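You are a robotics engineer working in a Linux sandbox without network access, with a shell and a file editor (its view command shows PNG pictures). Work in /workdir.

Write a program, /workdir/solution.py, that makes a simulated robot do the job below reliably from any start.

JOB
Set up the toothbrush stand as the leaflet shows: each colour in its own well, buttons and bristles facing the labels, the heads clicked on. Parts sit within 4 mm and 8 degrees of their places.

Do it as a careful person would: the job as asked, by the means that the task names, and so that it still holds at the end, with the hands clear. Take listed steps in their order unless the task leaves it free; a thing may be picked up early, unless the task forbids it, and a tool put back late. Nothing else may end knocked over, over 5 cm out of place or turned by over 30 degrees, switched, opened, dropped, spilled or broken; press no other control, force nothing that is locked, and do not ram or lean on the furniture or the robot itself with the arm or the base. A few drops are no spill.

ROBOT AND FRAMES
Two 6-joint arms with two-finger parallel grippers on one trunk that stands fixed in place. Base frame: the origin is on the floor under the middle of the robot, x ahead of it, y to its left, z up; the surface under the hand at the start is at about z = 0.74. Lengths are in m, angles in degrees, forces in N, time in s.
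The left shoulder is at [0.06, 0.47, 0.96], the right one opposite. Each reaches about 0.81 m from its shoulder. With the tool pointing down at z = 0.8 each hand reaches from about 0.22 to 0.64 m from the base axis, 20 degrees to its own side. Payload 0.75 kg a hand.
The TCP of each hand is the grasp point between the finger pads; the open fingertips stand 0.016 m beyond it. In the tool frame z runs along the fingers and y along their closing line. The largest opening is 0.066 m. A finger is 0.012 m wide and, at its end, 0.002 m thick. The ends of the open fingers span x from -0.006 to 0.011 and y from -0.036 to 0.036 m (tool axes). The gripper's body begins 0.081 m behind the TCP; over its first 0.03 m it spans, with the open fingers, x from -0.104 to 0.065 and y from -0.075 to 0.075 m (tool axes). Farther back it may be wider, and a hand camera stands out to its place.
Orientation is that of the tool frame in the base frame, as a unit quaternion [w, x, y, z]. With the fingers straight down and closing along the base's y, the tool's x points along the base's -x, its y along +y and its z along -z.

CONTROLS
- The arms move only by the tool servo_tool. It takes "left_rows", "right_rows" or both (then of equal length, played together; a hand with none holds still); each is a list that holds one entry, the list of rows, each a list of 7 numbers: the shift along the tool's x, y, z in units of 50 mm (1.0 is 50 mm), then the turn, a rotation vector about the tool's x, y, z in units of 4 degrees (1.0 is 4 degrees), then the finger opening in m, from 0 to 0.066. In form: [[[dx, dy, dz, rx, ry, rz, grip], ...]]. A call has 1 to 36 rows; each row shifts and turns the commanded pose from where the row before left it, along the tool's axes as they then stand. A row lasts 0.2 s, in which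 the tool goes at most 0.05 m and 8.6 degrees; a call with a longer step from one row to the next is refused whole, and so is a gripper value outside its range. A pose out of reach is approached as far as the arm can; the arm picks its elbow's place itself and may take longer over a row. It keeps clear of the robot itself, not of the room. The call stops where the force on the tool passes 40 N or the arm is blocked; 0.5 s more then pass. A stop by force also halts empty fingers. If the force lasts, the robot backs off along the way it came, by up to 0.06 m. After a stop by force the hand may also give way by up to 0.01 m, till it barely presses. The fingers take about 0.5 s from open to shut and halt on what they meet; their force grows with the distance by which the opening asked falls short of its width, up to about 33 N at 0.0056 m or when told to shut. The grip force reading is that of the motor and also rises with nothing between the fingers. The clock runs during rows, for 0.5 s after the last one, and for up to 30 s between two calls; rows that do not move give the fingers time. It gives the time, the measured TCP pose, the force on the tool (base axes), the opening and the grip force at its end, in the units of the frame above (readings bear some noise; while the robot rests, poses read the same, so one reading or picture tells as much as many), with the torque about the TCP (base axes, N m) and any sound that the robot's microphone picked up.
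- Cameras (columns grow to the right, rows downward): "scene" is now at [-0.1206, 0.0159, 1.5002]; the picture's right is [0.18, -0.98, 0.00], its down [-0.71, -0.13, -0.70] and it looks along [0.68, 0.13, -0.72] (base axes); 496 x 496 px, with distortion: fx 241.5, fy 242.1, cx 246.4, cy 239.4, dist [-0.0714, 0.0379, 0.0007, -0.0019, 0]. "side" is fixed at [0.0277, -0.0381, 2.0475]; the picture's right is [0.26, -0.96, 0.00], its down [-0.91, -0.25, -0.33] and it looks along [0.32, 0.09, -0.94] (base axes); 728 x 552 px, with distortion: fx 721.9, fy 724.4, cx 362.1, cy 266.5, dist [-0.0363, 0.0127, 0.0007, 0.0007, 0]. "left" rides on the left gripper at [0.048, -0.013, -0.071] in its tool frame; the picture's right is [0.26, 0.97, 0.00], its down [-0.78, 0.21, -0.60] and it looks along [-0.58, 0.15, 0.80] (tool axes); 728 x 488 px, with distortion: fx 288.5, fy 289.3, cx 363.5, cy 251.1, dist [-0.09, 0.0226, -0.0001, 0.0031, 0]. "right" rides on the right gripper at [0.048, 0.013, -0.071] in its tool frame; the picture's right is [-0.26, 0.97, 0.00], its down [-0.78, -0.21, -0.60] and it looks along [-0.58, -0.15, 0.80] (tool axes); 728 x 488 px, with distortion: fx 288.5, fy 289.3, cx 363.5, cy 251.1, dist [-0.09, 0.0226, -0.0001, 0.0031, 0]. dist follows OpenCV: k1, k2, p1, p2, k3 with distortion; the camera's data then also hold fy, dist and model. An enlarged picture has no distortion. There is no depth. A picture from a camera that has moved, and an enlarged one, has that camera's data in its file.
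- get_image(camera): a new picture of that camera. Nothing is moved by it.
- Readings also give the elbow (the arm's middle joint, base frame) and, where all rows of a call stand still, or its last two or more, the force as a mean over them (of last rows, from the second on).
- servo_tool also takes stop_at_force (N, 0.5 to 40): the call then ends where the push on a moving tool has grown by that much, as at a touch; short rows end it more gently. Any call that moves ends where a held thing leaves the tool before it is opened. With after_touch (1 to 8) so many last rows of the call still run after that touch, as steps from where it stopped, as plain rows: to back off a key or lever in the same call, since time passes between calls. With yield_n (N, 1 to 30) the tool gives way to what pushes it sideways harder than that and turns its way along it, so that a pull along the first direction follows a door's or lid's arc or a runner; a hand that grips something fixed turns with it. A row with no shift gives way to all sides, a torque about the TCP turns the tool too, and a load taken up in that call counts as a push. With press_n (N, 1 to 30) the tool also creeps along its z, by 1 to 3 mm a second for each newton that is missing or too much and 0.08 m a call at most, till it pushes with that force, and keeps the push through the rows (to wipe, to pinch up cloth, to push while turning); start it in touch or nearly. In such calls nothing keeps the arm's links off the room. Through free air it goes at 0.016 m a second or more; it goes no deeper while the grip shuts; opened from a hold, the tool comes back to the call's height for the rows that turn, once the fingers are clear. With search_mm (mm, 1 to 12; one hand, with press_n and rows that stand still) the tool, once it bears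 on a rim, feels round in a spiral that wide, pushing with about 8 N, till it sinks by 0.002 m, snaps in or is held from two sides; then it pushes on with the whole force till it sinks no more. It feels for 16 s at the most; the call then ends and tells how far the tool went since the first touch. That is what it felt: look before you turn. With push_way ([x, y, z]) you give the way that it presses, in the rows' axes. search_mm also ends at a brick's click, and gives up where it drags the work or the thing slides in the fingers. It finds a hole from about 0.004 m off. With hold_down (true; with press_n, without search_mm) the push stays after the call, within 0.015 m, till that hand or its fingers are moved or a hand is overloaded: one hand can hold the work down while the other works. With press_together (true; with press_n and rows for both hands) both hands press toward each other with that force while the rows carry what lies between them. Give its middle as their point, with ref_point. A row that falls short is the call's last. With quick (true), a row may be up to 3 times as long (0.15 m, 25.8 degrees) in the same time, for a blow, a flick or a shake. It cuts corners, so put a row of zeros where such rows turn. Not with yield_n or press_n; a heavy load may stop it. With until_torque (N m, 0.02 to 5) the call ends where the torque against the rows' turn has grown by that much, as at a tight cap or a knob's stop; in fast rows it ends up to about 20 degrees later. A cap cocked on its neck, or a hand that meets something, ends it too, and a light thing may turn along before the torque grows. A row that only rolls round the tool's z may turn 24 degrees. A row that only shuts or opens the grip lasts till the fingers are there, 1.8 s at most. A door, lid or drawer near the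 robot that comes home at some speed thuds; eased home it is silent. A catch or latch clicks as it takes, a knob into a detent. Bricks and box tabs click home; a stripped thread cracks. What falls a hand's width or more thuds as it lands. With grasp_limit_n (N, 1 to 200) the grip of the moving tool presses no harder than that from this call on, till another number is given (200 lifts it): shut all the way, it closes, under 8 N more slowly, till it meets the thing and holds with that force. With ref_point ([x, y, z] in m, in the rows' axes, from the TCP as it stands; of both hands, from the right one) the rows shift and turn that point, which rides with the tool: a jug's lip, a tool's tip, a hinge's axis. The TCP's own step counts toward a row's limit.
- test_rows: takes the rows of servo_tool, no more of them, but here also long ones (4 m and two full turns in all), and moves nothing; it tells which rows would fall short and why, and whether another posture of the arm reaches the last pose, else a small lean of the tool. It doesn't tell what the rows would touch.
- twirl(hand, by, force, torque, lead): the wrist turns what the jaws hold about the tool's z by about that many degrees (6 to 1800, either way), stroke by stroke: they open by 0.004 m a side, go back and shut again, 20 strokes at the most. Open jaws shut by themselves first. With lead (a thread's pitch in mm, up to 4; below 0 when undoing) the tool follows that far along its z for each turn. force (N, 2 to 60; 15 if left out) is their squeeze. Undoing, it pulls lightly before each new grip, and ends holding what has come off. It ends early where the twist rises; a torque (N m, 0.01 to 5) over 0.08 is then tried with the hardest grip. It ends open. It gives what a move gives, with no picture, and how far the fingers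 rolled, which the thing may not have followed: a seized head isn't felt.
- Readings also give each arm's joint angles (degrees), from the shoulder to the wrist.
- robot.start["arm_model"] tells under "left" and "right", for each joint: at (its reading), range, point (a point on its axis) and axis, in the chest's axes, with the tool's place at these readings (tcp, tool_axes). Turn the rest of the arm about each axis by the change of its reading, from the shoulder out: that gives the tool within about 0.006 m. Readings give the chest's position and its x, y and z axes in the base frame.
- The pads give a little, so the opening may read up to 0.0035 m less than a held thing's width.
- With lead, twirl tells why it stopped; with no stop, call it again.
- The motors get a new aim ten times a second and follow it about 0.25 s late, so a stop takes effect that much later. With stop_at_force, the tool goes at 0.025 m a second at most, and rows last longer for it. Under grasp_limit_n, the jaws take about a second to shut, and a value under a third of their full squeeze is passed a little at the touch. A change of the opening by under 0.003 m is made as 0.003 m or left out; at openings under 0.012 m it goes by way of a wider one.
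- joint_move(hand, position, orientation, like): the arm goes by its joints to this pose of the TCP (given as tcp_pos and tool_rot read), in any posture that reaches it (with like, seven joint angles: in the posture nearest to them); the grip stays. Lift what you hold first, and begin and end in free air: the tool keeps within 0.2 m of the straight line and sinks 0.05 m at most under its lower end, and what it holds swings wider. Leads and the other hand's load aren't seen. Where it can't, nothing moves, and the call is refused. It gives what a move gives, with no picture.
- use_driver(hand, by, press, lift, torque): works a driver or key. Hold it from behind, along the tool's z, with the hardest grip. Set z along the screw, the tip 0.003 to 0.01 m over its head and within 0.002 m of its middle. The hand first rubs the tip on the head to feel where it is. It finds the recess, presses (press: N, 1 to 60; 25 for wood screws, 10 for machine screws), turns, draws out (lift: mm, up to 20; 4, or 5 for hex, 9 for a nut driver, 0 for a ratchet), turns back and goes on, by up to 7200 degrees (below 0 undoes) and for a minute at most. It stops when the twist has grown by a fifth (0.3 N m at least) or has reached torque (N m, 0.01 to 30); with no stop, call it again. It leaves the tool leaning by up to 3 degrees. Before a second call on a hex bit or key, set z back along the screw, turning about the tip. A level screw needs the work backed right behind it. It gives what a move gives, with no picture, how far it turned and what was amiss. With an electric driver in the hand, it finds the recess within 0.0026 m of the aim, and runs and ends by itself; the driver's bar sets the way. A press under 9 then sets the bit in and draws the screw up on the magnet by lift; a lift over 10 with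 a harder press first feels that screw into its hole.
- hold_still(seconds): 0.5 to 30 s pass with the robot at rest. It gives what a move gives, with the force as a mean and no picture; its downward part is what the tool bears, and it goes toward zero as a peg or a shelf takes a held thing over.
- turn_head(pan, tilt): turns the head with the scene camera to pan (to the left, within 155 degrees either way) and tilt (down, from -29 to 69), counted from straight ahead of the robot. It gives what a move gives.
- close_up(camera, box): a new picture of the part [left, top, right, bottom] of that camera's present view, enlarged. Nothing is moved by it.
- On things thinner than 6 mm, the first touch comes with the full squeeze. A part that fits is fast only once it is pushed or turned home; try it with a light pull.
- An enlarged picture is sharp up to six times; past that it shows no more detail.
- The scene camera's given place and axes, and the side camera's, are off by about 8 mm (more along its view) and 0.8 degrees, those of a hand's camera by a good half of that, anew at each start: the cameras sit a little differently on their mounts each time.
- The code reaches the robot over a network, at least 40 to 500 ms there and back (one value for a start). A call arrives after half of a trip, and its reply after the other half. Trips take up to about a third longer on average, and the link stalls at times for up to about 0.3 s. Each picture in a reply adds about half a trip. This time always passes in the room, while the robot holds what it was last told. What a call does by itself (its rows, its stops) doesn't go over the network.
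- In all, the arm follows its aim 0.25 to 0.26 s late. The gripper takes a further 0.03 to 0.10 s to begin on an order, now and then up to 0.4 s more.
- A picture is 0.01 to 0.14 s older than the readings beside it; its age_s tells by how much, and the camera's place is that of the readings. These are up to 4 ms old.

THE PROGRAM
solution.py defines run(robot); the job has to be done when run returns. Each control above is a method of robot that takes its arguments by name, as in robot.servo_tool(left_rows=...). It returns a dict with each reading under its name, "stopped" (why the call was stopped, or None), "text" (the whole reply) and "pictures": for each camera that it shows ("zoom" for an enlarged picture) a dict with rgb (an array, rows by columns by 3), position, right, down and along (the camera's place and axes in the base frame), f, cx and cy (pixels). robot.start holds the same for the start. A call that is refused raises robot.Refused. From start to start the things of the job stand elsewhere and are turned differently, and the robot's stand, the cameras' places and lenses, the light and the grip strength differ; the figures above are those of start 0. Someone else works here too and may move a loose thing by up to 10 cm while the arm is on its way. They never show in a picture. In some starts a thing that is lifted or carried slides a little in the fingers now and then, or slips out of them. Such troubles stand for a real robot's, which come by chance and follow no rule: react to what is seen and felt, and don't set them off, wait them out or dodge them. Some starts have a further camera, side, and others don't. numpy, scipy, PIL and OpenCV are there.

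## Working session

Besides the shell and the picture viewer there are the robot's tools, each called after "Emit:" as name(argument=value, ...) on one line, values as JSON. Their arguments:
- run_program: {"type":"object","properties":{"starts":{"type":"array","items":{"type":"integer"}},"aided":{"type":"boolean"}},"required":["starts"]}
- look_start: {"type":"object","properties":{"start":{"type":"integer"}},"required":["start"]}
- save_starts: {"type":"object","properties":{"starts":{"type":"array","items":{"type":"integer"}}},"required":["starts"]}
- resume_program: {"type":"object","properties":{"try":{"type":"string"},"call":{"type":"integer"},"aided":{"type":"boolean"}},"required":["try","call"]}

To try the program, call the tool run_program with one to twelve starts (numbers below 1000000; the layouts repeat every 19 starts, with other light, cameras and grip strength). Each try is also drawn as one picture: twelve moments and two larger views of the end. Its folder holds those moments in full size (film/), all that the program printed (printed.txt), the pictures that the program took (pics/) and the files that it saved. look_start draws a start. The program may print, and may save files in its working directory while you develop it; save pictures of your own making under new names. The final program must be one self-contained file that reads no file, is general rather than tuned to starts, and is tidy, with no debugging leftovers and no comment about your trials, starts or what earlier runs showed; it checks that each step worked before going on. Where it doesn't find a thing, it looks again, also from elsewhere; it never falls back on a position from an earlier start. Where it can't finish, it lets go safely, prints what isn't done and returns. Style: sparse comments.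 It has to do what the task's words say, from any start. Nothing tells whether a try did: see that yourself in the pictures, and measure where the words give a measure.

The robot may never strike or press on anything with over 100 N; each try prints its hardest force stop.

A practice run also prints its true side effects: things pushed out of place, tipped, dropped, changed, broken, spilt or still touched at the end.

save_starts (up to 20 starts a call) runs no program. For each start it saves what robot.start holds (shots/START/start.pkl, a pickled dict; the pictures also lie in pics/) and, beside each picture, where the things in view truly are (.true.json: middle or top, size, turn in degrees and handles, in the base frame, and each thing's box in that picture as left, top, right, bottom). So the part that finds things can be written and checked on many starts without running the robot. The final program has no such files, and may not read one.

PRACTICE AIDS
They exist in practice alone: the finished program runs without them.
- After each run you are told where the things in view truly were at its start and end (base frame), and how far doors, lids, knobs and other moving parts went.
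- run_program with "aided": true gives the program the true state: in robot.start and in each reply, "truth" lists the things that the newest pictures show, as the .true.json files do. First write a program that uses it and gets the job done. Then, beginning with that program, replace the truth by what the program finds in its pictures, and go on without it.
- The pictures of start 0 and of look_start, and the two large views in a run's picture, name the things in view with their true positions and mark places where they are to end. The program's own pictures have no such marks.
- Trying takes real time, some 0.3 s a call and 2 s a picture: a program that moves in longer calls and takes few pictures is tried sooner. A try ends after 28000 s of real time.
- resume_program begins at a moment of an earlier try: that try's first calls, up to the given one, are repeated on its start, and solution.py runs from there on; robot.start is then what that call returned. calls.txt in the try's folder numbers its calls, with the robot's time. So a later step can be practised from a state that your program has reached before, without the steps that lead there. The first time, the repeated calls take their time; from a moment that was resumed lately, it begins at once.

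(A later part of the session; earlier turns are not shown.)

```bash
cd /workdir && cat src/a_geometry.py src/b_shapes.py
```

```text
"""Sets up the toothbrush stand in the leaflet's order: timer, handles, rings, heads, hoods.

One Kalman filter holds the arms' joint offsets, the cameras' mounts and the pose of every thing.
It is fed by fitting the things' outlines to the edges in the pictures. Grips and paths are planned
against that model, and each step is checked by sight before the next one begins.
"""
import itertools
from collections import namedtuple

import cv2
import numpy as np
from scipy.sparse.csgraph import dijkstra
from scipy.spatial.transform import Rotation

MM = 0.001
TABLE = 0.74
X, Y, Z = np.eye(3)


class Setback(Exception):
    """A step did not work out."""


class Missing(Setback):
    """A search came to nothing."""


class Lost(Setback):
    """A thing is not where it was thought to be."""

    def __init__(self, thing):
        super().__init__(f"the {thing.name} is not where it was")
        self.thing = thing


# ---------------------------------------------------------------- geometry

def norm(v):
    return np.linalg.norm(v, axis=-1)


def unit(v):
    v = np.asarray(v, float)
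    return v / np.maximum(norm(v), 1e-12)[..., None]


def wrap(degrees):
    return (degrees + 180) % 360 - 180


def turn(axis, degrees):
    angle = np.radians(degrees)
    i, j = (axis + 1) % 3, (axis + 2) % 3
    T = np.zeros(np.shape(angle) + (4, 4))
    T[..., axis, axis] = T[..., 3, 3] = 1
    T[..., i, i] = T[..., j, j] = np.cos(angle)
    T[..., j, i], T[..., i, j] = np.sin(angle), -np.sin(angle)
    return T


def shift(x=0.0, y=0.0, z=0.0):
    offset = np.stack(np.broadcast_arrays(x, y, z), -1)
    T = np.broadcast_to(np.eye(4), offset.shape[:-1] + (4, 4)).copy()
    T[..., :3, 3] = offset
    return T


def frame(rotation, position):
    T = shift(*position)
    T[:3, :3] = rotation
    return T


def inv(T):
    out = T.copy()
    out[..., :3, :3] = np.swapaxes(T[..., :3, :3], -1, -2)
    out[..., :3, 3] = -(out[..., :3, :3] @ T[..., :3, 3:])[..., 0]
    return out


def apply(T, points):
    points = np.asarray(points, float)
    offset = T[..., :3, 3] if points.ndim == 1 else T[..., None, :3, 3]
    return points @ np.swapaxes(T[..., :3, :3], -1, -2) + offset


def exp(step):
    return frame(Rotation.from_rotvec(step[3:]).as_matrix(), step[:3])


def log(T):
    return np.r_[T[:3, 3], Rotation.from_matrix(T[:3, :3]).as_rotvec()]


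def adjoint(T):
    R = T[:3, :3]
    return np.block([[R, np.cross(T[:3, 3], R.T).T], [np.zeros((3, 3)), R]])


def heading(v):
    return np.degrees(np.arctan2(v[..., 1], v[..., 0]))


def yaw(T):
    return heading(T[..., :3, 0])


def place(T):
    return T[..., :3, 3]


def lean(T):
    return np.degrees(np.arccos(np.clip(T[..., 2, 2], -1, 1)))


def spread(mm, degrees):
    """Covariance of a pose from the standard deviations of its shifts and turns."""
    return np.diag(np.r_[np.ones(3) * mm * MM, np.radians(np.ones(3) * degrees)] ** 2)


# ---------------------------------------------------------------- the arm's build

UPPER_ARM = np.array([0.06, 0.0, 0.3])
FOREARM = 0.3
HAND = 0.1997
JOINT_AXES = (2, 1, 1, 2, 1, 2)
JOINT_LOW = np.array([-110, -70, 24, -160, 11, -168])
JOINT_HIGH = np.array([110, 66, 160, 160, 120, 168])
EASY_REACH = 0.578
WIDEST = 0.066


def forward(q):
    """Frames of the six joints and of the tool, from the shoulder."""
    steps = (None, None, shift(*UPPER_ARM), shift(z=FOREARM), None, None)
    T, frames = np.eye(4), []
    for i, (axis, step) in enumerate(zip(JOINT_AXES, steps)):
        T = (T if step is None else T @ step) @ turn(axis, q[..., i])
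        frames.append(T)
    return frames + [T @ shift(z=HAND)]


def inverse(T):
    """Joint angles for a tool pose; the elbow comes out straight where it is out of reach."""
    wrist = T[..., :3, 3] - HAND * T[..., :3, 2]
    upper, crook = norm(UPPER_ARM), np.arctan2(UPPER_ARM[0], UPPER_ARM[2])
    bend = np.arccos(np.clip((norm(wrist) ** 2 - upper ** 2 - FOREARM ** 2) / (2 * upper * FOREARM), -1, 1))
    rise = np.arctan2(norm(wrist[..., :2]), wrist[..., 2])
    rise = rise - np.arctan2(FOREARM * np.sin(bend), upper + FOREARM * np.cos(bend))
    waist, shoulder, elbow = heading(wrist), np.degrees(rise - crook), np.degrees(bend + crook)
    M = inv(turn(2, waist) @ turn(1, shoulder + elbow)) @ T
    twist = np.degrees(np.arctan2(M[..., 2, 1], -M[..., 2, 0]))
    return np.stack([waist, shoulder, elbow, heading(M[..., :3, 2]), lean(M), twist], -1)


def blend(a, b, share):
    """Postures between two, in which the tool swings round the vertical rather than tumbling."""
    q = a + share[:, None] * (b - a)
    tools = forward(np.array([a, b]))[-1]
    azimuth = heading(tools[:, :3, 1]) - 90
    swing, level = wrap(azimuth - [a[0], b[0]]), turn(2, -azimuth) @ tools
    T = turn(2, q[:, 0] + swing[0] + share * (swing[1] - swing[0])) @ level[0]
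    T[:, :3, :3] = T[:, :3, :3] @ Rotation.from_rotvec(share[:, None] * log(inv(level[0]) @ level[1])[3:]).as_matrix()
    T[:, :3, 3] = place(forward(q)[3]) + HAND * T[:, :3, 2]
    return inverse(T)


def twists(frames):
    """Each joint's motion per radian, as columns (velocity at the origin, turn)."""
    axes = np.array([T[:3, axis] for T, axis in zip(frames, JOINT_AXES)])
    return np.c_[np.cross([T[:3, 3] for T in frames[:6]], axes), axes].T


def finger_balls():
    """Balls (x, y, z, radius in mm) that fill the finger on the +y side of a shut gripper."""
    balls = []
    for back in (1, 4, 8, 13, 19, 26, 35, 46, 59):
        radius = 0.9 + 0.17 * back
        low, high = -3 - 0.4 * back + radius, 9 + (0.2 if back < 50 else 0.3) * back - radius
        balls += [(x, 0.107 * back + radius, 16 - back, radius) for x in np.linspace(low, high, 3 + (back < 20))]
    return balls + [(x, 24, z, 18) for x in (-10, 8) for z in (-62, -80)]


FINGER = np.array(finger_balls()) * MM
PALM = np.array([(x, y, -94, 14) for x in (-20, 0, 20) for y in range(-63, 64, 21)]
                + [(-10, 0, -120, 36), (0, 0, -160, 38), (0, 0, -200, 38),
                   (-55, 0, -125, 24), (-88, 0, -112, 33)]) * MM
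LENS_BALLS = np.array([(53, -14, -80, 17), (32, -8, -86, 9)]) * MM
FOREARM_BALLS = np.array([(0, 0, z, 36) for z in range(0, 280, 45)]) * MM
UPPER_ARM_BALLS = np.array([(0, 0, z, 48) for z in range(0, 301, 60)]) * MM


# ---------------------------------------------------------------- shapes
# Sizes are in mm, with the origin in the middle of a thing's foot and its front towards -y.
# An outline has a row for each edge point: place, tangent, outward direction, paint, gain.

def tint(*rgb):
    return unit(np.array(rgb) - np.mean(rgb))


PAINT = {"pink": tint(165, 80, 120), "blue": tint(30, 85, 160), "green": tint(35, 125, 50),
         "orange": tint(150, 75, 20), "wood": tint(180, 140, 85), "clear": tint(95, 108, 114),
         "light": unit([1, 1, 1]), "dark": -unit([1, 1, 1]), "plain": np.zeros(3)}
COLOURS = ("pink", "blue", "green")
WELLS = (-78, -26, 26, 78)
WELL_Y, WELL_FLOOR, TIMER_FLOOR, STAND_TOP = 4, 6, 10, 26
LABEL_HALF, LABEL_FRONT, LABEL_BACK, LABEL_Z = 19.88, -33.45, -20.55, 26.5
PEGS, BLOCK_TOP = (-45, 0, 45), 10
SHOULDER, COLLAR, HEAD_SEAT, SHAFT_TIP = 150, 158, 159, 182
HEAD_TRAVEL = 14 * MM
LEAFLET_SLOPE = turn(0, -28)


def edge_rows(points, tangent, outward, paint, gain=1.0):
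    rows = np.empty((len(points), 13))
    for k, column in enumerate((points, tangent, outward, PAINT[paint])):
        rows[:, 3 * k:3 * k + 3] = column
    rows[:, 12] = gain
    return rows


def line(a, b, outward, paint, step=5.0, gain=1.0):
    a, b = np.array(a, float), np.array(b, float)
    count = max(1, round(norm(b - a) / step))
    return edge_rows(a + (b - a) * (np.arange(count)[:, None] + 0.5) / count, b - a, outward, paint, gain)


def rectangle(x0, x1, y0, y1, z, paint, step=5.0):
    return np.vstack([line((x0, y, z), (x1, y, z), way * Y, paint, step) for y, way in ((y0, -1), (y1, 1))]
                     + [line((x, y0, z), (x, y1, z), way * X, paint, step) for x, way in ((x0, -1), (x1, 1))])


def moved(T, rows):
    rows = rows.copy()
    rows[:, :9] = (rows[:, :9].reshape(-1, 3) @ T[:3, :3].T).reshape(-1, 9)
    rows[:, :3] += T[:3, 3]
    return rows


def spokes(angles):
    return np.c_[np.cos(angles), np.sin(angles), np.zeros(len(angles))]


def lathe(eye, profile, step=3.0, gain=1.0):
    """Silhouette and paint borders of a body turned about z; profile: (radius, z, paint up to the next)."""
    corners = np.array([p[:2] for p in profile], float)
    along = unit(np.diff(corners, axis=0))
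    normals = along[:, ::-1] * [1, -1]
    distance, towards = max(norm(eye[:2]), 1e-6), np.arctan2(eye[1], eye[0])
    angles = np.radians(np.arange(7.5, 360, 15))
    out = spokes(towards + angles)
    facing = (normals[:, :1] * (distance * np.cos(angles) - corners[:-1, :1])
              + normals[:, 1:] * (eye[2] - corners[:-1, 1:]))
    rows = [np.empty((0, 13))]
    for i, (r, z, paint) in enumerate(profile[:-1]):
        if paint is None:
            continue
        (r2, z2), (nr, nz) = corners[i + 1], normals[i]
        cosine = (r - nz * (eye[2] - z) / nr) / distance if nr > 1e-6 else 2
        if abs(cosine) < 1 and abs(z2 - z) > 2:
            for side in spokes(towards + np.arccos(cosine) * np.array([-1, 1])):
                rows.append(line(side * r + Z * z, side * r2 + Z * z2, side * nr + Z * nz, paint, step, gain))
        before = profile[i - 1][2] if i else None
        if before is None:
            continue
        points, tangent = out * r + Z * z, np.cross(Z, out)
        if along[i - 1] @ normals[i] > 0.1:
            rim = (facing[i - 1] * facing[i] < 0) & (np.arange(len(out)) % (1 + (r < 7)) == 0)
            blend = normals[i - 1] * abs(facing[i])[:, None] + normals[i] * abs(facing[i - 1])[:, None]
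            rows.append(edge_rows(points, tangent, out * blend[:, :1] + Z * blend[:, 1:], paint, gain)[rim])
        elif before != paint:
            seen = np.minimum(facing[i - 1], facing[i]) > 0.25 * distance
            way, colour = (1, before) if paint == "plain" else (-1, paint)
            rows.append(edge_rows(points, tangent, way * Z, colour, gain)[seen])
    return np.vstack(rows)


def slab(eye, half_x, half_y, bottom, top, corner, fillet, paint, step):
    """Silhouette of a flat box with rounded edges, along its straight stretches."""
    rows = []
    for out, half, length in ((X, half_x, half_y), (-X, half_x, half_y), (Y, half_y, half_x), (-Y, half_y, half_x)):
        along = np.cross(Z, out)
        near = eye @ out > half
        centre = out * (half - fillet) + Z * (bottom + fillet if near else top - fillet)
        normal = unit(np.cross(along, eye - centre))
        normal *= np.sign(normal @ (out + (-Z if near else Z)))
        middle, reach = centre + normal * fillet, along * (length - corner)
        rows.append(line(middle - reach, middle + reach, normal, paint, step))
    return np.vstack(rows)


def stand_outline(eye, _):
    rows = [slab(eye, 112, 40, 2.9, STAND_TOP, 13, 0.5, "light", 8)]
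    for x in WELLS:
        rows.append(rectangle(x - LABEL_HALF, x + LABEL_HALF, LABEL_FRONT, LABEL_BACK, LABEL_Z, "dark", 5.5))
        out = spokes(np.arctan2(eye[1] - WELL_Y, eye[0] - x) + np.radians(np.linspace(-65, 65, 9)))
        radius = 13.35 if x == WELLS[3] else 15.1
        rows.append(edge_rows(out * radius + [x, WELL_Y, STAND_TOP], np.cross(Z, out), out, "dark"))
    return np.vstack(rows)


def block_outline(eye, _):
    return slab(eye, 70, 22, 0, BLOCK_TOP, 4, 1, "wood", 5)


def leaflet_outline(eye, _):
    board = rectangle(-210, 210, 0, 297, 0, "light", 20)
    return moved(shift(y=-96) @ LEAFLET_SLOPE @ turn(0, 90), board)


def handle_outline(eye, handle):
    colour = handle.colour
    rows = [lathe(eye, [(0, 0, "plain"), (13, 0, "plain"), (14, 1, "plain"), (14.05, 29.1, colour), (13.3, 71, colour),
                        (14.05, 119.1, "plain"), (14, 149.2, "plain"), (13.4, 149.8, "plain"), (6, 149.8, "plain"),
                        (6, 156, None), (2.5, 158, "plain"), (2.5, 178.5, "plain"), (1.25, 182, "plain"),
                        (0, 182, None)], 3.5)]
    for side in (-1, 1):
        if handle.faced and unit((eye - [4.7 * side, -14, 0])[:2]) @ unit([0.35 * side, -1]) > 0.45:
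            rows += [line((4.73 * side, -13.55, 94), (4.73 * side, -13.55, 111), -side * X, colour, 2.5),
                     line((0.65 * side, -14.8, 99), (0.65 * side, -14.8, 105), side * X, "dark", 2),
                     line((2.57 * side, -14.1, 125), (2.57 * side, -14.1, 137), side * X, "dark", 4)]
    return np.vstack(rows)


def timer_outline(eye, _):
    return lathe(eye, [(0, 0, "orange"), (12.05, 0, "orange"), (12.05, 22, "orange"), (11.8, 22, "plain"),
                       (11.8, 72, "orange"), (12.05, 72, "orange"), (12.05, 81.2, "orange"), (11.3, 82, "orange"),
                       (0, 82, None)], 2.5)


def ring_outline(eye, ring):
    colour = ring.colour
    return lathe(eye, [(6.45, 0, colour), (11.47, 0.1, colour), (11.47, 8.3, colour), (10.9, 8.85, colour),
                       (7.75, 8.85, "plain"), (6.45, 7.55, "plain"), (6.45, 0, None)], 2.0)


def head_outline(eye, _):
    stem = lathe(eye, [(0, 0, "plain"), (7.05, 0, "plain"), (7.05, 22.9, "plain"), (4, 34.3, "plain"),
                       (3.2, 57, None)], 2.0)
    T = shift(z=65.2) @ turn(0, 90)
    disc = lathe(apply(inv(T), eye), [(0, -3.1, "plain"), (5.25, -3.1, "plain"), (6.5, -1.85, "plain"),
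                                      (6.5, 2.5, "plain"), (5.2, 2.5, "blue"), (5.2, 9, "blue"), (0, 9, None)], 2.0)
    return np.vstack([stem, moved(T, disc)])


def hood_outline(eye, _):
    return lathe(eye, [(0, 0, "plain"), (14.12, 0, "plain"), (14.08, 87.2, "plain"), (11.55, 90.2, "plain"),
                       (0, 90.2, None)], 3.0, gain=3.0)


def finger_outline(opening):
    rows = []
    for side in (-1, 1):
        tip, heel = np.array([8.06, side * opening / 2, 15.35]), np.array([-1.6, side * (opening / 2 - 0.2), 14.9])
        outer = tip + side * 1.76 * Y
        rows += [line(tip, heel, Z, "dark", 1.2),
                 line(heel, heel + 30 * np.array([-0.374, side * 0.107, -1]), -X - side * Y, "dark", 1.2),
                 line(outer, outer + 25 * np.array([0.197, side * 0.448, -1]), Z + side * Y, "dark", 1.2)]
    return np.vstack(rows)


def prism(half_x, half_y, corner, low, high, T=np.eye(4)):
    """An upright solid with a rounded rectangle for its section."""
    T = T @ shift(z=(low + high) / 2)
    T[:3, 3] *= MM
    return T, np.array([half_x - corner, half_y - corner, (high - low) / 2, corner]) * MM


def rod(radius, low, high):
    return prism(radius, radius, radius, low, high)


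OUTLINES = {"stand": stand_outline, "block": block_outline, "leaflet": leaflet_outline, "handle": handle_outline,
            "timer": timer_outline, "ring": ring_outline, "head": head_outline, "hood": hood_outline}
SOLIDS = {
    "stand": [prism(112, 40, 12, 0, STAND_TOP)],
    "block": [prism(70, 22, 1, 0, BLOCK_TOP)] + [prism(2.5, 2.5, 2.5, 10, 20, shift(x=x)) for x in PEGS],
    "leaflet": [prism(210, 20, 1, 0, 297, shift(y=-96) @ LEAFLET_SLOPE @ shift(y=20))],
    "handle": [rod(13.7, 0, SHOULDER), rod(6, SHOULDER, COLLAR), rod(2.5, COLLAR, SHAFT_TIP)],
    "timer": [rod(12, 0, 82)],
    "ring": [rod(11.5, 0, 9)],
    "head": [rod(7, 0, 23), rod(3.5, 23, 59), prism(5.6, 5.6, 5.6, -3, 9, shift(z=65.2) @ turn(0, 90))],
    "hood": [rod(14, 0, 90)],
}
HEIGHT = {"stand": 26, "block": 10, "leaflet": 265, "handle": 182, "timer": 82, "ring": 9, "head": 72, "hood": 90}
RADIUS = {"handle": 14, "timer": 12, "ring": 11.5, "head": 7, "hood": 14}
```

```bash
cd /workdir && cat src/c_belief.py src/d_vision.py
```

```text
# ---------------------------------------------------------------- the filter

class Belief:
    """Kalman filter over the small errors of many six-fold unknowns."""

    SIZE = 6 * 32

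    def __init__(self):
        self.P = np.zeros((self.SIZE, self.SIZE))
        self.members = []

    def enrol(self, member):
        self.members.append(member)
        return slice(6 * len(self.members) - 6, 6 * len(self.members))

    def fade(self, slot, keep, noise):
        self.P[slot] *= keep
        self.P[:, slot] *= keep
        self.P[slot, slot] += noise

    def relate(self, viewer, node):
        """The node's pose as the viewer has it, and how that hangs on the unknowns."""
        (A, JA), (B, JB) = viewer.locate(), node.locate()
        return inv(A) @ B, adjoint(inv(B)) @ (JB - JA)

    def correct(self, H, weight, pull):
        PH = self.P @ H.T
        gain = PH @ np.linalg.inv(np.eye(6) + weight @ H @ PH)
        step = gain @ pull
        self.P -= gain @ weight @ PH.T
        self.P = (self.P + self.P.T) / 2
        for member in self.members:
            member.nudge(step[member.slot])


class Offsets:
    """How far six joints truly stand from their readings, in degrees."""

    def __init__(self, belief, degrees):
        self.belief, self.slot = belief, belief.enrol(self)
        self.value, self.cov = np.zeros(6), np.diag(np.radians(degrees) ** 2)
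        self.fade(0)

    def fade(self, keep):
        self.value *= keep
        self.belief.fade(self.slot, keep, (1 - keep ** 2) * self.cov)

    def nudge(self, step):
        self.value += np.degrees(step)


class Node:
    """A frame with an uncertain pose on its parent (or in the room)."""

    def __init__(self, belief, parent=None, T=np.eye(4), cov=0):
        self.belief, self.slot = belief, belief.enrol(self)
        self.put(parent, T, cov)

    def put(self, parent, T, cov):
        self.parent, self.T = parent, T
        self.belief.fade(self.slot, 0, cov)

    def loosen(self, cov):
        self.belief.fade(self.slot, 1, cov)

    def nudge(self, step):
        self.T = self.T @ exp(step)

    @property
    def pose(self):
        return self.T if self.parent is None else self.parent.pose @ self.T

    def locate(self):
        T, J = (np.eye(4), np.zeros((6, Belief.SIZE))) if self.parent is None else self.parent.locate()
        T = T @ self.T
        J[:, self.slot] += adjoint(T)
        return T, J


LIFT = 25 * MM


class Thing(Node):
    def __init__(self, table, kind, colour=None):
        super().__init__(table.belief, table)
        self.kind, self.colour = kind, colour
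        self.name = f"{colour} {kind}" if colour else kind
        self.height = HEIGHT[kind] * MM
        self.found, self.faced, self.strayed = False, kind != "handle", False
        self.slack, self.lift, self.tries = 0, LIFT, 0

    @property
    def known(self):
        return self.found and (self.parent.known if isinstance(self.parent, Thing) else True)

    def rest(self, parent, T, cov, slack, lift=LIFT):
        """Notes where it now is, how far it might stray from there, and how high it has to go to come free."""
        self.put(parent, T, cov)
        self.found, self.slack, self.lift = True, slack, lift

    def outline(self, eye):
        rows = OUTLINES[self.kind](eye / MM, self)
        rows[:, :3] *= MM
        return rows

    def solids(self, pose=None):
        pose = self.pose if pose is None else pose
        return [(pose @ T, size) for T, size in SOLIDS[self.kind]]

    def corners(self):
        signs = np.array(list(itertools.product((-1, 1), repeat=3)))
        return np.vstack([apply(T, signs * (size[:3] + [size[3], size[3], 0])) for T, size in self.solids()])

    def balls(self):
        """Balls along a part's axis, in its own frame."""
        radius = RADIUS[self.kind] * MM
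        if self.kind == "ring":
            return np.c_[spokes(np.arange(8) * np.pi / 4) * 6.5 * MM + Z * 4.5 * MM, np.full(8, 4.5 * MM)]
        z = np.linspace(0.7 * radius, self.height - 0.7 * radius, round(self.height / radius))
        return np.c_[0 * z, 0 * z, z, np.full(len(z), radius)]


def distance(points, solids, reach):
    """Signed distance of each point from the nearest solid, as far as `reach`."""
    flat = points.reshape(-1, 3)
    x, y, z = np.ascontiguousarray(flat.T, np.float32)
    nearest = np.full(len(flat), reach)
    for T, size in solids:
        half = abs(T[:3, :3]) @ (size[:3] + [size[3], size[3], 0]) + reach
        low, high = (T[:3, 3] - half).astype(np.float32), (T[:3, 3] + half).astype(np.float32)
        close = np.flatnonzero((z < high[2]) & (x > low[0]) & (x < high[0]) & (y > low[1]) & (y < high[1]))
        if len(close):
            p = abs((flat[close] - T[:3, 3]) @ T[:3, :3]) - size[:3]
            across = np.hypot(np.maximum(p[:, 0], 0), np.maximum(p[:, 1], 0)) - size[3]
            across += np.minimum(np.maximum(p[:, 0], p[:, 1]), 0)
            outside = np.hypot(np.maximum(across, 0), np.maximum(p[:, 2], 0))
            nearest[close] = np.minimum(nearest[close], outside + np.minimum(np.maximum(across, p[:, 2]), 0))
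    return nearest.reshape(points.shape[:-1])


def clearance(balls, solids):
    """The least gap between each set of balls and the solids."""
    return (distance(balls[..., :3], solids, 0.08) - balls[..., 3]).min(-1)


def in_sight(eye, points, solids, balls):
    """Which points the eye sees past the solids and balls."""
    length = norm(eye - points)
    rays = (eye - points) / length[:, None]
    steps = np.r_[1.5, 3, 5, 8, 12, np.arange(17, 320, 8)] * MM
    samples = points[:, None] + rays[:, None] * np.minimum(steps, length[:, None])[..., None]
    seen = distance(samples, solids, MM).min(1) > -0.7 * MM
    offset = balls[:, :3] - points[:, None]
    reach = np.clip((offset * rays[:, None]).sum(-1), 0, length[:, None])
    return seen & (norm(offset - reach[..., None] * rays[:, None]) > balls[:, 3] + MM).all(1)


# ---------------------------------------------------------------- vision

EDGE_CONTRAST = 12.0
RANDOM = np.random.default_rng(0)


def told_pose(data):
    u, _, v = np.linalg.svd(np.c_[data["right"], data["down"], data["along"]])
    return frame(u @ v, data["position"])


class Camera(Node):
    def __init__(self, belief, name, data, parent, T, cov):
        super().__init__(belief, parent, T, cov)
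        self.name = name
        self.lens = np.array([[data["f"], 0, data["cx"]], [0, data["f"], data["cy"]], [0, 0, 1]])
        self.size = np.array(data["rgb"].shape[1::-1], float)
        rgb = data["rgb"].reshape(-1, 3).astype(float)
        rgb = rgb[(rgb.min(1) > 45) & (rgb.max(1) < 240)]
        self.balance = 1 / np.median(rgb / rgb.mean(1, keepdims=True), axis=0)

    def box(self, points, pad=0.012):
        """The part of the view that holds these points of the room."""
        p = apply(inv(self.pose), points)
        p[:, 2] = np.maximum(p[:, 2], 0.03)
        xy = p[:, :2] / p[:, 2:]
        xy /= (1 + 0.12 * np.minimum(norm(xy), 1.5) ** 2)[:, None] ** 0.6
        uv, margin = xy * self.lens[0, 0] + self.lens[:2, 2], pad * self.lens[0, 0] / p[:, 2:]
        low, high = np.clip((uv - margin).min(0), 0, self.size), np.clip((uv + margin).max(0), 0, self.size)
        half = self.size / 2 * np.clip(((high - low) / self.size).max(), 1 / 6, 0.99)
        middle = np.clip((low + high) / 2, half + 1, self.size - half - 1)
        return [int(round(v)) for v in (*(middle - half), *(middle + half))]


class Picture:
    """An enlarged picture, which has no distortion."""

    def __init__(self, camera, data):
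        self.camera, self.f, self.centre = camera, data["f"], np.array([data["cx"], data["cy"]])
        self.image = cv2.GaussianBlur((data["rgb"] * camera.balance).astype(np.float32), (0, 0), 0.8)
        self.size = np.array(self.image.shape[1::-1])
        self.levels = {}

    def pixels(self, points):
        return points[..., :2] / np.maximum(points[..., 2:], 0.01) * self.f + self.centre

    def holds(self, uv):
        return ((uv > 3) & (uv < self.size - 4)).all(-1)

    def at(self, image, points):
        at = np.clip(self.pixels(points).round().astype(int), 0, self.size - 1)
        return image[at[..., 1], at[..., 0]]

    def colours(self, uv):
        grid = uv.reshape(len(uv), -1, 2).astype(np.float32)
        found = cv2.remap(self.image, grid, None, cv2.INTER_LINEAR, borderMode=cv2.BORDER_REPLICATE)
        return found.reshape(uv.shape[:-1] + (3,))

    def normals(self, T, rows):
        """Pixels of an outline at pose T before the camera, its outward normals, and the pixels' derivatives."""
        p = apply(T, rows[:, :3])
        lens = np.zeros((len(p), 2, 3))
        lens[:, 0, 0] = lens[:, 1, 1] = 1
        lens[:, :, 2] = -p[:, :2] / p[:, 2:]
        lens = (lens * self.f / p[:, 2:, None]) @ T[:3, :3]
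        normal = unit((lens @ rows[:, 3:6, None])[..., 0])[:, ::-1] * [1, -1]
        normal *= np.sign(((lens @ rows[:, 6:9, None])[..., 0] * normal).sum(1))[:, None]
        return self.pixels(p), normal, np.concatenate([lens, np.cross(rows[:, None, :3], lens)], -1)

    def evidence(self, uv, normal, rows, blur):
        """How well, from 0 to 1, the picture shows each edge at these pixels, when blurred by so many pixels."""
        level = int(np.clip(round(np.log2(max(blur, 1))), 0, 4))
        if level not in self.levels:
            image = self.image
            for _ in range(level):
                image = cv2.pyrDown(image)
            image = cv2.GaussianBlur(image, (0, 0), 0.7)
            self.levels[level] = np.stack([cv2.Sobel(image, -1, 1 - k, k, scale=0.3) for k in (0, 1)], 2)
        slopes = self.levels[level]
        at = np.clip(np.round(uv / 2 ** level).astype(int), 0, np.array(slopes.shape[1::-1]) - 1)
        slope = slopes[at[..., 1], at[..., 0]]
        n = normal.astype(np.float32)[..., None]
        across = slope[..., 0, :] * n[:, 0] + slope[..., 1, :] * n[:, 1]
        along = slope[..., 0, :] * n[:, 1] - slope[..., 1, :] * n[:, 0]
        strength = np.maximum(response(across, rows) - np.maximum(response(along, rows), response(-along, rows)), 0)
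        return strength / (strength + 0.6) * self.holds(uv)


def response(slope, rows):
    """Strength of an outward colour slope as the edge of each row's paint."""
    paint = rows[:, 9:12].astype(np.float32)
    painted = np.maximum(-np.einsum("...ij,ij->...i", slope, paint), 0)
    plain = np.sqrt(np.einsum("...j,...j->...", slope, slope))
    return np.where(paint.any(1), painted, plain) * (rows[:, 12] / EDGE_CONTRAST).astype(np.float32)


class Fit:
    """Fits an outline to a picture, from the pose T before the camera and its covariance."""

    def __init__(self, picture, outline, T, cov):
        self.picture, self.expected, self.T = picture, T, T
        self.cov = cov + spread(0.02, 0.005)
        self.prior = np.linalg.inv(self.cov)
        self.quality = self.count = self.surprise = 0
        for step in (self.search, self.refine, self.refine):
            self.rows = outline(self.T)
            if len(self.rows) < 10:
                self.quality = 0
                break
            step()

    def search(self):
        cov = self.cov
        for _ in range(7):
            rows = self.rows[::1 + len(self.rows) // 130]
            uv, normal, J = self.picture.normals(self.T, rows)
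            across = (normal[:, None] @ J)[:, 0]
            scatter = np.sqrt(np.percentile(((across @ cov) * across).sum(1), 70))
            if scatter < 0.8:
                break
            steps = RANDOM.standard_normal((1200, 6)) @ np.linalg.cholesky(cov).T
            steps[0] = 0
            total = steps + log(inv(self.expected) @ self.T)
            shown = self.picture.evidence(uv + np.moveaxis(J @ steps.T, 2, 0), normal, rows, scatter / 3)
            score = 60 * shown.mean(1) - 0.5 * ((total @ self.prior) * total).sum(1)
            best = steps[np.argsort(-score)[:25]]
            self.T = self.T @ exp(best[np.argmin(norm((best[:5] - np.median(best[:5], 0)) @ across.T))])
            cov = 0.8 * np.cov(best.T) + 0.08 * cov

    def refine(self):
        rows, reach = self.rows, 6
        uv, normal, J = self.picture.normals(self.T, rows)
        J = (normal[:, None] @ J)[:, 0]
        tangent, steps = normal[:, ::-1] * [1, -1], np.arange(-reach - 1, reach + 2)
        grid = (uv[:, None, None] + normal[:, None, None] * steps[:, None, None]
                + tangent[:, None, None] * np.array([-2.4, -1.2, 0, 1.2, 2.4])[:, None])
        profile = self.picture.colours(grid).mean(2)
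        strength = response(np.swapaxes(profile[:, 2:] - profile[:, :-2], 0, 1), rows).T
        left, middle, right = strength[:, :-2], strength[:, 1:-1], strength[:, 2:]
        peak = (middle >= left) & (middle > right) & (middle > 0.35)
        place = steps[2:-2] + 0.5 * (left - right) / np.minimum(left - 2 * middle + right, -1e-6)
        merit = peak * middle / (middle + 1)
        start, step, each = log(inv(self.expected) @ self.T), np.zeros(6), np.arange(len(rows))
        for width in (2.5, 1.6, 1.0, 0.7, 0.7):
            likely = merit / (1 + ((place - (J @ step)[:, None]) / width) ** 2) ** 2
            chosen = likely.argmax(1)
            found, trust = place[each, chosen], likely[each, chosen] / 0.5 ** 2
            weight = J.T @ (J * trust[:, None])
            step = np.linalg.solve(weight + self.prior, J.T @ (trust * found) - self.prior @ start)
        self.miss = np.where(peak[each, chosen], found - J @ step, np.inf)
        self.count = int((abs(self.miss) < 1.2).sum())
        self.quality = self.count / len(rows)
        self.weight, self.pull = weight, J.T @ (trust * found) + weight @ start
        self.T = self.T @ exp(step)
        self.surprise = (start + step) @ self.prior @ (start + step)

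    def merit(self):
        return self.quality - self.surprise / 300

    def tell(self, belief, H):
        """Passes the fit on to the filter, allowing for errors that all its edges share."""
        middle = self.rows[:, :3].mean(0)
        ray = apply(inv(self.T), np.zeros(3)) - middle
        size = np.sqrt(((self.rows[:, :3] - middle) ** 2).sum(1).mean())
        blur = np.hypot(0.08 * MM, 0.25 * norm(ray) / self.picture.f)
        shared = spread(blur / MM, np.degrees(1.5 * blur / size))
        shared[:3, :3] += np.outer(ray, ray) * (blur / size) ** 2
        A = adjoint(shift(*middle))
        damp = np.linalg.inv(np.eye(6) + self.weight @ A @ shared @ A.T)
        belief.correct(H, damp @ self.weight, damp @ self.pull)
```

```bash
cd /workdir && cat src/e_arm.py src/f_cell.py
```

```text
# ---------------------------------------------------------------- the arms

# The command has to lead a joint by its sag plus its friction; both grow with the torque that it bears.
SAG = np.array([0, -0.21, -0.105, -0.75, -0.35, 0])
FRICTION = np.array([0.12, 0.52, 0.28, 0.13, 0.19, 0.13])
LOAD_FRICTION = np.array([0, 0.09, 0, 0, 0, 0])
STIFFNESS = np.array([43, 265, 227, 78, 95, 10.4])
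MASSES = ((1, 0.2, 0.8), (2, 0.18, 0.73), (4, 0.1, 0.7))


class Arm:
    def __init__(self, cell, side):
        self.cell, self.side, self.sign = cell, side, 1 if side == "left" else -1
        belief, start = cell.belief, cell.robot.start
        self.mount = shift(0.06, self.sign * 0.47, 0.96)
        self.base = Node(belief, None, self.mount, spread(1.0, 0.05))
        self.offsets = Offsets(belief, [2.2, 0.5, 0.5, 2.2, 2.2, 2.2])
        self.drift = Offsets(belief, [0.08] * 6)
        self.tool = Node(belief, self, cov=spread(0.4, 0.2))

        along = unit([-0.5768, self.sign * 0.1533, 0.8023])
        down = unit(np.cross(along, [self.sign * 0.2564, 0.9666, 0]))
        self.lens = frame(np.c_[np.cross(down, along), down, along], [0.048, -self.sign * 0.0127, -0.071])
        data = start["pictures"][side]
        self.camera = Camera(belief, side, data, self.tool, self.lens, spread(np.array([3, 3, 5]), 0.4))
        self.lens_bias = (told_pose(data) @ inv(self.lens))[:3, 3] - start[side + "_tcp_pos"]

        self.q = self.part = self.hold = self.retreat = None
        self.read(start)
        self.aim, self.opening, self.calibrated, self.claims = self.q, WIDEST, False, []
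        self.way, self.learnt = np.zeros(6, int), np.zeros((3, 6))
        self.home = inverse(inv(self.mount) @ shift(0.40, self.sign * 0.55, 1.12) @ slant(self.sign * 14, 45))

    def read(self, reply):
        w, *xyz = reply[self.side + "_tool_rot"]
        self.width = reply[self.side + "_gripper_width"]
        self.note(frame(Rotation.from_quat([*xyz, w]).as_matrix(), reply[self.side + "_tcp_pos"]))

    def read_picture(self, data):
        self.note(shift(*-self.lens_bias) @ told_pose(data) @ inv(self.lens))

    def note(self, reading):
        q = inverse(inv(self.mount) @ reading)
        if self.q is not None:
            self.drift.fade(0.95 * np.exp(-norm(q - self.q) / 40))
        self.q = q

    def frames(self, q):
        return [self.base.T @ T for T in forward(q + self.offsets.value + self.drift.value)]

    @property
    def pose(self):
        return self.frames(self.q)[-1]

    def locate(self):
        frames, J = self.frames(self.q), self.base.locate()[1]
        J[:, self.offsets.slot] = J[:, self.drift.slot] = twists(frames)
        return frames[-1], J

    def tool_at(self, q):
        return self.frames(q)[-1] @ self.tool.T

    def solve(self, tool):
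        """The joint readings at which the tool truly has this pose."""
        return inverse(inv(self.base.T) @ tool @ inv(self.tool.T)) - self.offsets.value - self.drift.value

    def drawn_in(self, tools):
        """These poses, brought in to where the elbow is well bent: a straight arm reads its friction as a push."""
        wrists = apply(tools, -HAND * Z) - place(self.mount)
        return shift(*wrists.T * np.minimum(EASY_REACH / norm(wrists) - 1, 0)) @ tools

    def balls(self, q=None, opening=None, part=None, lens=True):
        """Balls that fill the arm at q, the fingers first, with the part that it carries."""
        frames = self.frames(self.q if q is None else q)
        tool = frames[-1] @ self.tool.T
        finger = FINGER + [0, (opening or max(self.width, self.opening)) / 2, 0, 0]
        hand = [finger, finger * [1, -1, 1, 1], PALM] + [LENS_BALLS * [1, self.sign, 1, 1]] * lens
        groups = [(tool, np.vstack(hand)), (frames[2], FOREARM_BALLS), (frames[1], UPPER_ARM_BALLS)]
        if part is not None:
            groups.append((tool @ part.T, part.balls()))
        centres = np.concatenate([apply(T, balls[:, :3]) for T, balls in groups], -2)
        radii = np.concatenate([balls[:, 3:] for _, balls in groups])
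        return np.concatenate([centres, np.broadcast_to(radii, centres.shape[:-1] + (1,))], -1)

    def lead(self, q):
        frames = forward(q)
        J, torque = twists(frames), np.zeros(6)
        for link, reach, mass in MASSES:
            centre = apply(frames[link], Z * reach)
            torque[:link + 1] += (J.T @ np.r_[-Z, np.cross(centre, -Z)])[:link + 1] * 9.81 * mass
        return SAG * torque + self.way * (FRICTION + LOAD_FRICTION * abs(torque)) + self.learnt[self.way, range(6)]

    def steer(self, step, least=0.02):
        self.way = np.where(abs(step) > least, np.sign(step), self.way).astype(int)

    def learn(self, q):
        self.learnt[self.way, range(6)] += 0.45 * np.clip(q - self.q, -0.6, 0.6)
        self.learnt = np.clip(self.learnt, -1.2, 1.2)

    def send(self, aims, rest=1, **options):
        rows, T = [], forward(self.aim)[-1]
        for goal in forward(np.reshape(aims, (-1, 6)))[-1]:
            step, T = log(inv(T) @ goal), goal
            parts = int(max(norm(step[:3]) / 0.045, np.degrees(norm(step[3:])) / 8)) + 1
            for k in range(parts):
                ahead = Rotation.from_rotvec(-step[3:] * k / parts).apply(step[:3])
                rows.append([*(ahead / 0.05 / parts), *(np.degrees(step[3:]) / 4 / parts)])
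        rows = [[float(v) for v in (*row, self.opening)] for row in rows + [[0] * 6] * rest]
        if len(aims):
            self.aim = aims[-1]
        for first in range(0, len(rows), 36):
            if not self.drive("servo_tool", **{self.side + "_rows": [rows[first:first + 36]]}, **options):
                return False
        return True

    def drive(self, control, **arguments):
        stopped = self.cell.call(control, **arguments)["stopped"]
        if stopped:
            self.aim = self.q
        if self.part is not None and self.width < (2 * RADIUS[self.part.kind] - 5.5) * MM:
            part, self.part, self.claims = self.part, None, []
            raise Lost(part)
        return not stopped

    def follow(self, path, pace, **options):
        """Goes through these joint readings, by at most `pace` metres a row and easing at both ends."""
        corners = np.array([self.q, *path])
        fine = np.vstack([np.linspace(a, b, int(abs(b - a).max()) + 1, endpoint=False)
                          for a, b in zip(corners, corners[1:])] + [corners[-1]])
        marks = apply(forward(fine)[-1], [[0, 0, 0], [0.2, 0, 0], [0, 0, -HAND], [0, 0, 0.1]])
        run = np.r_[0, np.cumsum(norm(np.diff(marks, axis=0)).max(1) + 1e-9)]
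        stops = [min(0.001, run[-1] / 2)]
        while stops[-1] < run[-1]:
            stops.append(stops[-1] + min(pace, 0.004 + 0.45 * min(stops[-1], run[-1] - stops[-1])))
        stops = np.array(stops) * run[-1] / stops[-1]
        qs = np.array([np.interp(stops, run, joint) for joint in fine.T]).T
        aims = []
        for before, q, after in zip([self.q, *qs], qs, [*qs[1:], qs[-1]]):
            self.steer(after - q if len(aims) == 0 else q - before)
            aims.append(q + self.lead(q))
        return self.send(aims, **options)

    def line(self, tool, pace=0.012, **options):
        """Takes the tool straight to this pose."""
        start = self.tool.pose
        step = log(inv(start) @ tool)
        count = int(norm(step[:3]) / 0.01) + 1
        path = self.solve(np.array([start @ exp(step * (k + 1) / count) for k in range(count)]))
        return self.follow(path, pace, **options)

    def jump(self, aim):
        """A short move by the joints, which also pins down the commanded pose."""
        T = self.mount @ forward(aim)[-1]
        *xyz, w = Rotation.from_matrix(T[:3, :3]).as_quat().tolist()
        like = np.insert(aim * [-self.sign, 1, 1, -self.sign, 1, -self.sign], 2, 0)
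        before, self.aim = self.aim, aim
        try:
            self.drive("joint_move", hand=self.side, position=place(T).tolist(), orientation=[w, *xyz], like=like.tolist())
        except self.cell.robot.Refused:
            self.aim = before
            self.send([aim])

    def arrive(self, q):
        self.jump(q + self.lead(q))
        self.learn(q)

    def glide(self, tool):
        """A short, straight move in free air."""
        if not self.line(tool):
            raise Setback(f"the {self.side} hand met something")
        self.learn(self.solve(tool))

    def creep(self, tools, free):
        """Goes from the first of these close poses through the others by the joints, which is steadier than rows."""
        path = self.solve(tools)
        for before, q in zip(path, path[1:]):
            self.steer(q - before)
            self.jump(q + self.lead(q))
            if free:
                self.learn(q)

    def settle(self, tool, point, sideways, upwards=1.5 * MM):
        """Trims the pose in free air till `point` (in the tool's frame) is where it should be."""
        q = self.solve(tool)
        for _ in range(5):
            miss = apply(tool, point) - apply(self.tool.pose, point)
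            if norm(miss[:2]) < sideways and abs(miss[2]) < upwards:
                return
            self.steer(q - self.q, np.array([0.06, 0.2, 0.2, 0.25, 0.25, 0.3]))
            self.send([q + self.lead(q)])
            self.learn(q)

    def push(self, tool, point, force, trim):
        """Winds the joints up so that, at this pose, `point` bears straight down with this force."""
        q = self.solve(tool)
        frames = self.frames(q)
        torque = twists(frames).T @ np.r_[-Z, np.cross(apply(tool, point), -Z)] * force
        return self.send([q + self.lead(q) + np.degrees(torque / STIFFNESS) + trim], rest=2)

    def grip(self, opening, **options):
        self.opening = float(np.clip(opening, 0, WIDEST))
        if not self.send([], rest=3, **options):
            self.send([], rest=3, **options)


def slant(azimuth, tilt):
    """The tool pointing down, tilted outwards along the azimuth, with its camera beneath."""
    return turn(2, azimuth) @ turn(1, 180 - np.asarray(tilt, float))


# ---------------------------------------------------------------- the cell: looking and travelling

WALL, CEILING, CRUISE = 0.80, 1.45, 0.95
TRUNK = prism(200, 700, 1, 773, 834, shift(x=-19.5))


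def reachable(q):
    return ((q > JOINT_LOW) & (q < JOINT_HIGH)).all(-1)


def strain(q):
    """Cost of a posture: a straight elbow or wrist moves less exactly, and a joint near its end has no play."""
    _, _, elbow, roll, wrist, twist = np.moveaxis(q, -1, 0)
    excess = [(50 - elbow) / 8, (26 - wrist) / 9, (wrist - 105) / 12, (abs(twist) - 150) / 15, abs(roll) / 90]
    return (np.maximum(excess, 0) ** 2).sum(0)


def headroom(balls):
    x, _, z, radius = np.moveaxis(balls, -1, 0)
    return (np.minimum(np.minimum(z - TABLE, CEILING - z), WALL - x) - radius).min(-1)


class Cell:
    def __init__(self, robot):
        self.robot, self.belief = robot, Belief()
        self.clicked = False
        self.arms = [Arm(self, "left"), Arm(self, "right")]
        data = robot.start["pictures"]["scene"]
        self.camera = Camera(self.belief, "scene", data, None, told_pose(data), spread(np.array([7, 7, 12]), 0.7))
        self.table = Node(self.belief)
        self.stand, self.leaflet, self.block, self.timer = (Thing(self.table, kind)
                                                            for kind in ("stand", "leaflet", "block", "timer"))
        self.handles, self.rings = ([Thing(self.table, kind, c) for c in COLOURS] for kind in ("handle", "ring"))
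        self.heads, self.hoods = ([Thing(self.table, kind) for _ in COLOURS] for kind in ("head", "hood"))
        self.parts = [*self.handles, self.timer, *self.heads, *self.rings, *self.hoods]
        self.things = [self.leaflet, self.stand, self.block, *self.parts]
        self.shunned = []

    def call(self, control, **arguments):
        reply = getattr(self.robot, control)(**arguments)
        for arm in self.arms:
            arm.read(reply)
        self.clicked |= "snap" in reply["text"] or "click" in reply["text"]
        return reply

    def other(self, arm):
        return self.arms[arm is self.arms[0]]

    def stack(self, thing):
        """The thing with what it stands in, or with the handle that it is on and all on that."""
        if thing in self.handles:
            return [other for other in self.things if thing in (other, other.parent)]
        return self.stack(thing.parent) if thing.parent in self.handles else [thing, thing.parent]

    def solids(self, but=()):
        return [TRUNK] + [s for thing in self.things if thing.known and thing not in but for s in thing.solids()]

    def photo(self, camera, points):
        data = self.robot.close_up(camera=camera.name, box=camera.box(points))["pictures"]["zoom"]
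        for arm in self.arms:
            if camera is arm.camera:
                arm.read_picture(data)
        return Picture(camera, data)

    def screens(self, camera, but=()):
        """The solids and balls that can hide something from this camera."""
        balls = np.vstack([arm.balls(lens=camera is not arm.camera) for arm in self.arms])
        return self.solids([*self.hoods, self.leaflet, *but]), balls

    def viewer(self, picture, thing):
        """Gives, for a pose of the thing before the camera, the part of its outline that can be seen."""
        pose, screens = thing.pose, self.screens(picture.camera, [thing] * (thing.kind == "ring"))

        def outline(T):
            eye = inv(T)[:3, 3]
            rows = thing.outline(eye)
            points = apply(T, rows[:, :3])
            rows = rows[(points[:, 2] > 0.03) & picture.holds(picture.pixels(points))]
            return rows[in_sight(apply(pose, eye), apply(pose, rows[:, :3]), *screens)]

        return outline

    def fit(self, picture, thing, slack=0):
        T, H = self.belief.relate(picture.camera, thing)
        return Fit(picture, self.viewer(picture, thing), T, H @ self.belief.P @ H.T + slack), H

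    def measure(self, picture, thing):
        """True where the picture shows the thing (which is then noted), False where not, None where it cannot."""
        fit, H = self.fit(picture, thing)
        if len(fit.rows) < 14:
            return None
        if fit.merit() < 0.9:
            fit = max(fit, self.fit(picture, thing)[0], key=Fit.merit)
        if fit.merit() < 0.83:
            loose = max((self.fit(picture, thing, thing.slack * share)[0] for share in (0.1, 1)), key=Fit.merit)
            if loose.merit() > max(fit.merit() + 0.15, 0.7) and loose.count > 20:
                thing.loosen(loose.cov - fit.cov)
                fit = loose
        if fit.quality < 0.6 or fit.surprise > 40:
            return None if fit.quality > 0.45 or len(fit.rows) < 25 else False
        fit.tell(self.belief, H)
        return True

    def look(self, camera, things, points=None):
        """Measures the things in a new picture, and tells how it went for each."""
        picture = self.photo(camera, things[-1].corners() if points is None else points)
        return [self.measure(picture, thing) for thing in things]

    def calibrate_fingers(self, arm):
        rows = finger_outline(arm.width / MM)
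        rows[:, :3] *= MM
        picture = self.photo(arm.camera, apply(arm.tool.pose, rows[:, :3]))
        T, H = self.belief.relate(arm.camera, arm.tool)
        fit = max((Fit(picture, lambda _: rows, T, H @ self.belief.P @ H.T) for _ in range(6)), key=Fit.merit)
        if fit.quality > 0.9:
            fit.tell(self.belief, H)
        return fit.quality > 0.9

    def room(self, arm, q, solids, opening=None):
        """The gap round the arm and its load at joints q."""
        balls = arm.balls(q, opening, arm.part)
        centres, radii = balls[..., :3], balls[..., 3]
        other = self.other(arm)
        other = other.balls(np.array([other.q, *other.claims]), part=other.part).reshape(-1, 4)
        other, some = other[other[:, 3] > 6 * MM][::2], np.s_[..., ::3, None]
        apart = norm(centres[..., ::3, None, :] - other[:, :3]) - radii[some] - other[:, 3] - 0.035
        return np.minimum(np.minimum(clearance(balls, solids), apart.min((-1, -2))), headroom(balls))

    def route(self, arm, goal):
        """Joint waypoints to the goal that keep clear of everything and keep the load upright."""
        solids, ends = self.solids([arm.part]), np.array([arm.q, goal])
        tools = arm.tool_at(ends)
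        gaps = np.maximum(self.room(arm, ends, solids), -4 * MM) - 1.5 * MM
        tipping = 180 if arm.part is None else (25 if arm.part in self.handles else 45) + lean(tools @ arm.part.T).max()

        def free(q):
            tool = arm.tool_at(q)
            needed = (gaps + 0.2 * norm(tool[:, None, :3, 3] - tools[:, :3, 3])).min(1)
            upright = arm.part is None or lean(tool @ arm.part.T) < tipping
            return (self.room(arm, q, solids) > np.minimum(needed, 0.02)) & upright

        def passable(a, b):
            between = np.linspace(a, b, int(abs(b - a) @ [1.4, 1.4, 1, 0.3, 0.5, 0.3] / 1.2) + 2)
            return free(between[len(between) // 7::4]).all() and free(between).all()

        lows = arm.balls(ends, part=arm.part)
        rise = np.clip(CRUISE - (lows[..., 2] - lows[..., 3]).min(1), 0, None)
        arch = arm.solve(arm.drawn_in(shift(z=rise) @ tools))
        ways = [[goal]]
        if norm(tools[0, :2, 3] - tools[1, :2, 3]) > 0.06 or abs(goal - arm.q).max() > 40:
            swung = blend(*arch, np.linspace(0, 1, 2 + int(abs(arch[1] - arch[0]).max() / 20)))
            ways = [[*way, goal] for way in (swung, arch) if reachable(way).all()] + ways
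        for way in ways:
            if all(passable(a, b) for a, b in zip([arm.q, *way], way)):
                return way
        for count in (120, 300, 300):
            size = RANDOM.uniform(0.1, 1, (count, 1)) * count / 120
            vias = arm.tool_at(blend(*ends, np.clip(RANDOM.uniform(-0.3, 1.3, count), 0, 1)))
            vias[:, :3, 3] += size * RANDOM.normal([0, 0, 0.1], 0.05, (count, 3)) - vias[:, :3, 2] * size * 0.05
            vias = arm.solve(arm.drawn_in(vias)) + size * RANDOM.normal(0, 4, (count, 6))
            vias[:, 2] = np.maximum(vias[:, 2], 42)
            vias = vias[reachable(vias)]
            nodes = np.vstack([ends, vias[free(vias)]])
            cost = norm((nodes[:, None] - nodes) * [1, 1, 1, 0.4, 0.5, 0.3]) + 3
            passed = set()
            for _ in range(3 * count):
                before = dijkstra(cost, indices=1, return_predecessors=True)[1]
                chain = [0]
                while before[chain[-1]] >= 0:
                    chain.append(before[chain[-1]])
                if chain[-1] != 1:
                    break
                for a, b in zip(chain, chain[1:]):
                    if (a, b) not in passed and not passable(nodes[a], nodes[b]):
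                        cost[a, b] = cost[b, a] = np.inf
                        break
                    passed.add((a, b))
                else:
                    return nodes[chain[1:]]
        raise Setback(f"no way for the {arm.side} arm")

    def travel(self, arm, q):
        if abs(q - arm.q).max() > 1.5:
            if not any(arm.follow(self.route(arm, q), 0.03 if arm.part else 0.042) for _ in range(2)):
                raise Setback(f"the {arm.side} arm was stopped on its way")
            arm.arrive(q)

    def free_arms(self):
        return [arm for arm in self.arms if arm.part is None]

    def withdraw(self):
        """Takes the empty hands home."""
        arms = sorted(self.free_arms(), key=lambda arm: -arm.pose[2, 3])
        for arm in arms * 2:
            try:
                self.travel(arm, arm.home)
            except Setback:
                arm.line(shift(z=0.03) @ arm.tool.pose @ shift(z=-0.01))
        for arm in arms:
            self.travel(arm, arm.home)

    def vantages(self, arm, points, dislike=None, but=(), near=0.2, floor=TABLE):
        """Postures from which the arm's camera sees these points, as (cost, joints), the best first."""
        middle = (points.min(0) + points.max(0)) / 2
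        nearest = max(near, 2.4 * norm(points - middle).max())
        swing, tilt, away = (v.ravel() for v in np.meshgrid(np.arange(-165, 166, 15), np.arange(0, 61, 12),
                                                            nearest + np.array([0, 0.05, 0.11, 0.2, 0.3])))
        tools = slant(heading(middle - arm.mount[:3, 3]) + swing, tilt)
        aside = np.radians(22)
        tools[:, :3, 3] = middle - apply(tools @ arm.camera.T, np.array([0, -np.sin(aside), np.cos(aside)])
                                         * away[:, None, None])[:, 0]
        q = arm.solve(tools)
        eyes = (tools @ arm.camera.T)[:, :3, 3]
        cost = away / 0.12 + 0.3 * strain(q) + abs(q - arm.q).max(1) / 150 + (swing / 110) ** 4
        if dislike is not None:
            cost += dislike(unit(eyes - middle))
        good = np.flatnonzero(reachable(q))
        good = good[(self.room(arm, q[good], self.solids([arm.part])) > 0.025) & (tools[good, 2, 3] > floor + 0.04)]
        good = good[np.argsort(cost[good])][:80]
        solids, balls = self.solids([self.leaflet, *but]), self.other(arm).balls()
        for i in good:
            cost[i] += 8 * (1 - in_sight(eyes[i], points, solids, balls).mean())
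        return [(cost[i], q[i]) for i in good[np.argsort(cost[good])]]

    def peer(self, arms, points, dislike=None, **options):
        """Takes one of these arms to where its camera sees the points, and gives that camera."""
        choice = [(cost, arm, q) for arm in arms for cost, q in self.vantages(arm, points, dislike, **options)[:3]]
        for _, arm, q in sorted(choice, key=lambda option: option[0]):
            try:
                self.travel(arm, q)
                return arm.camera
            except Setback:
                continue
        return self.camera
```

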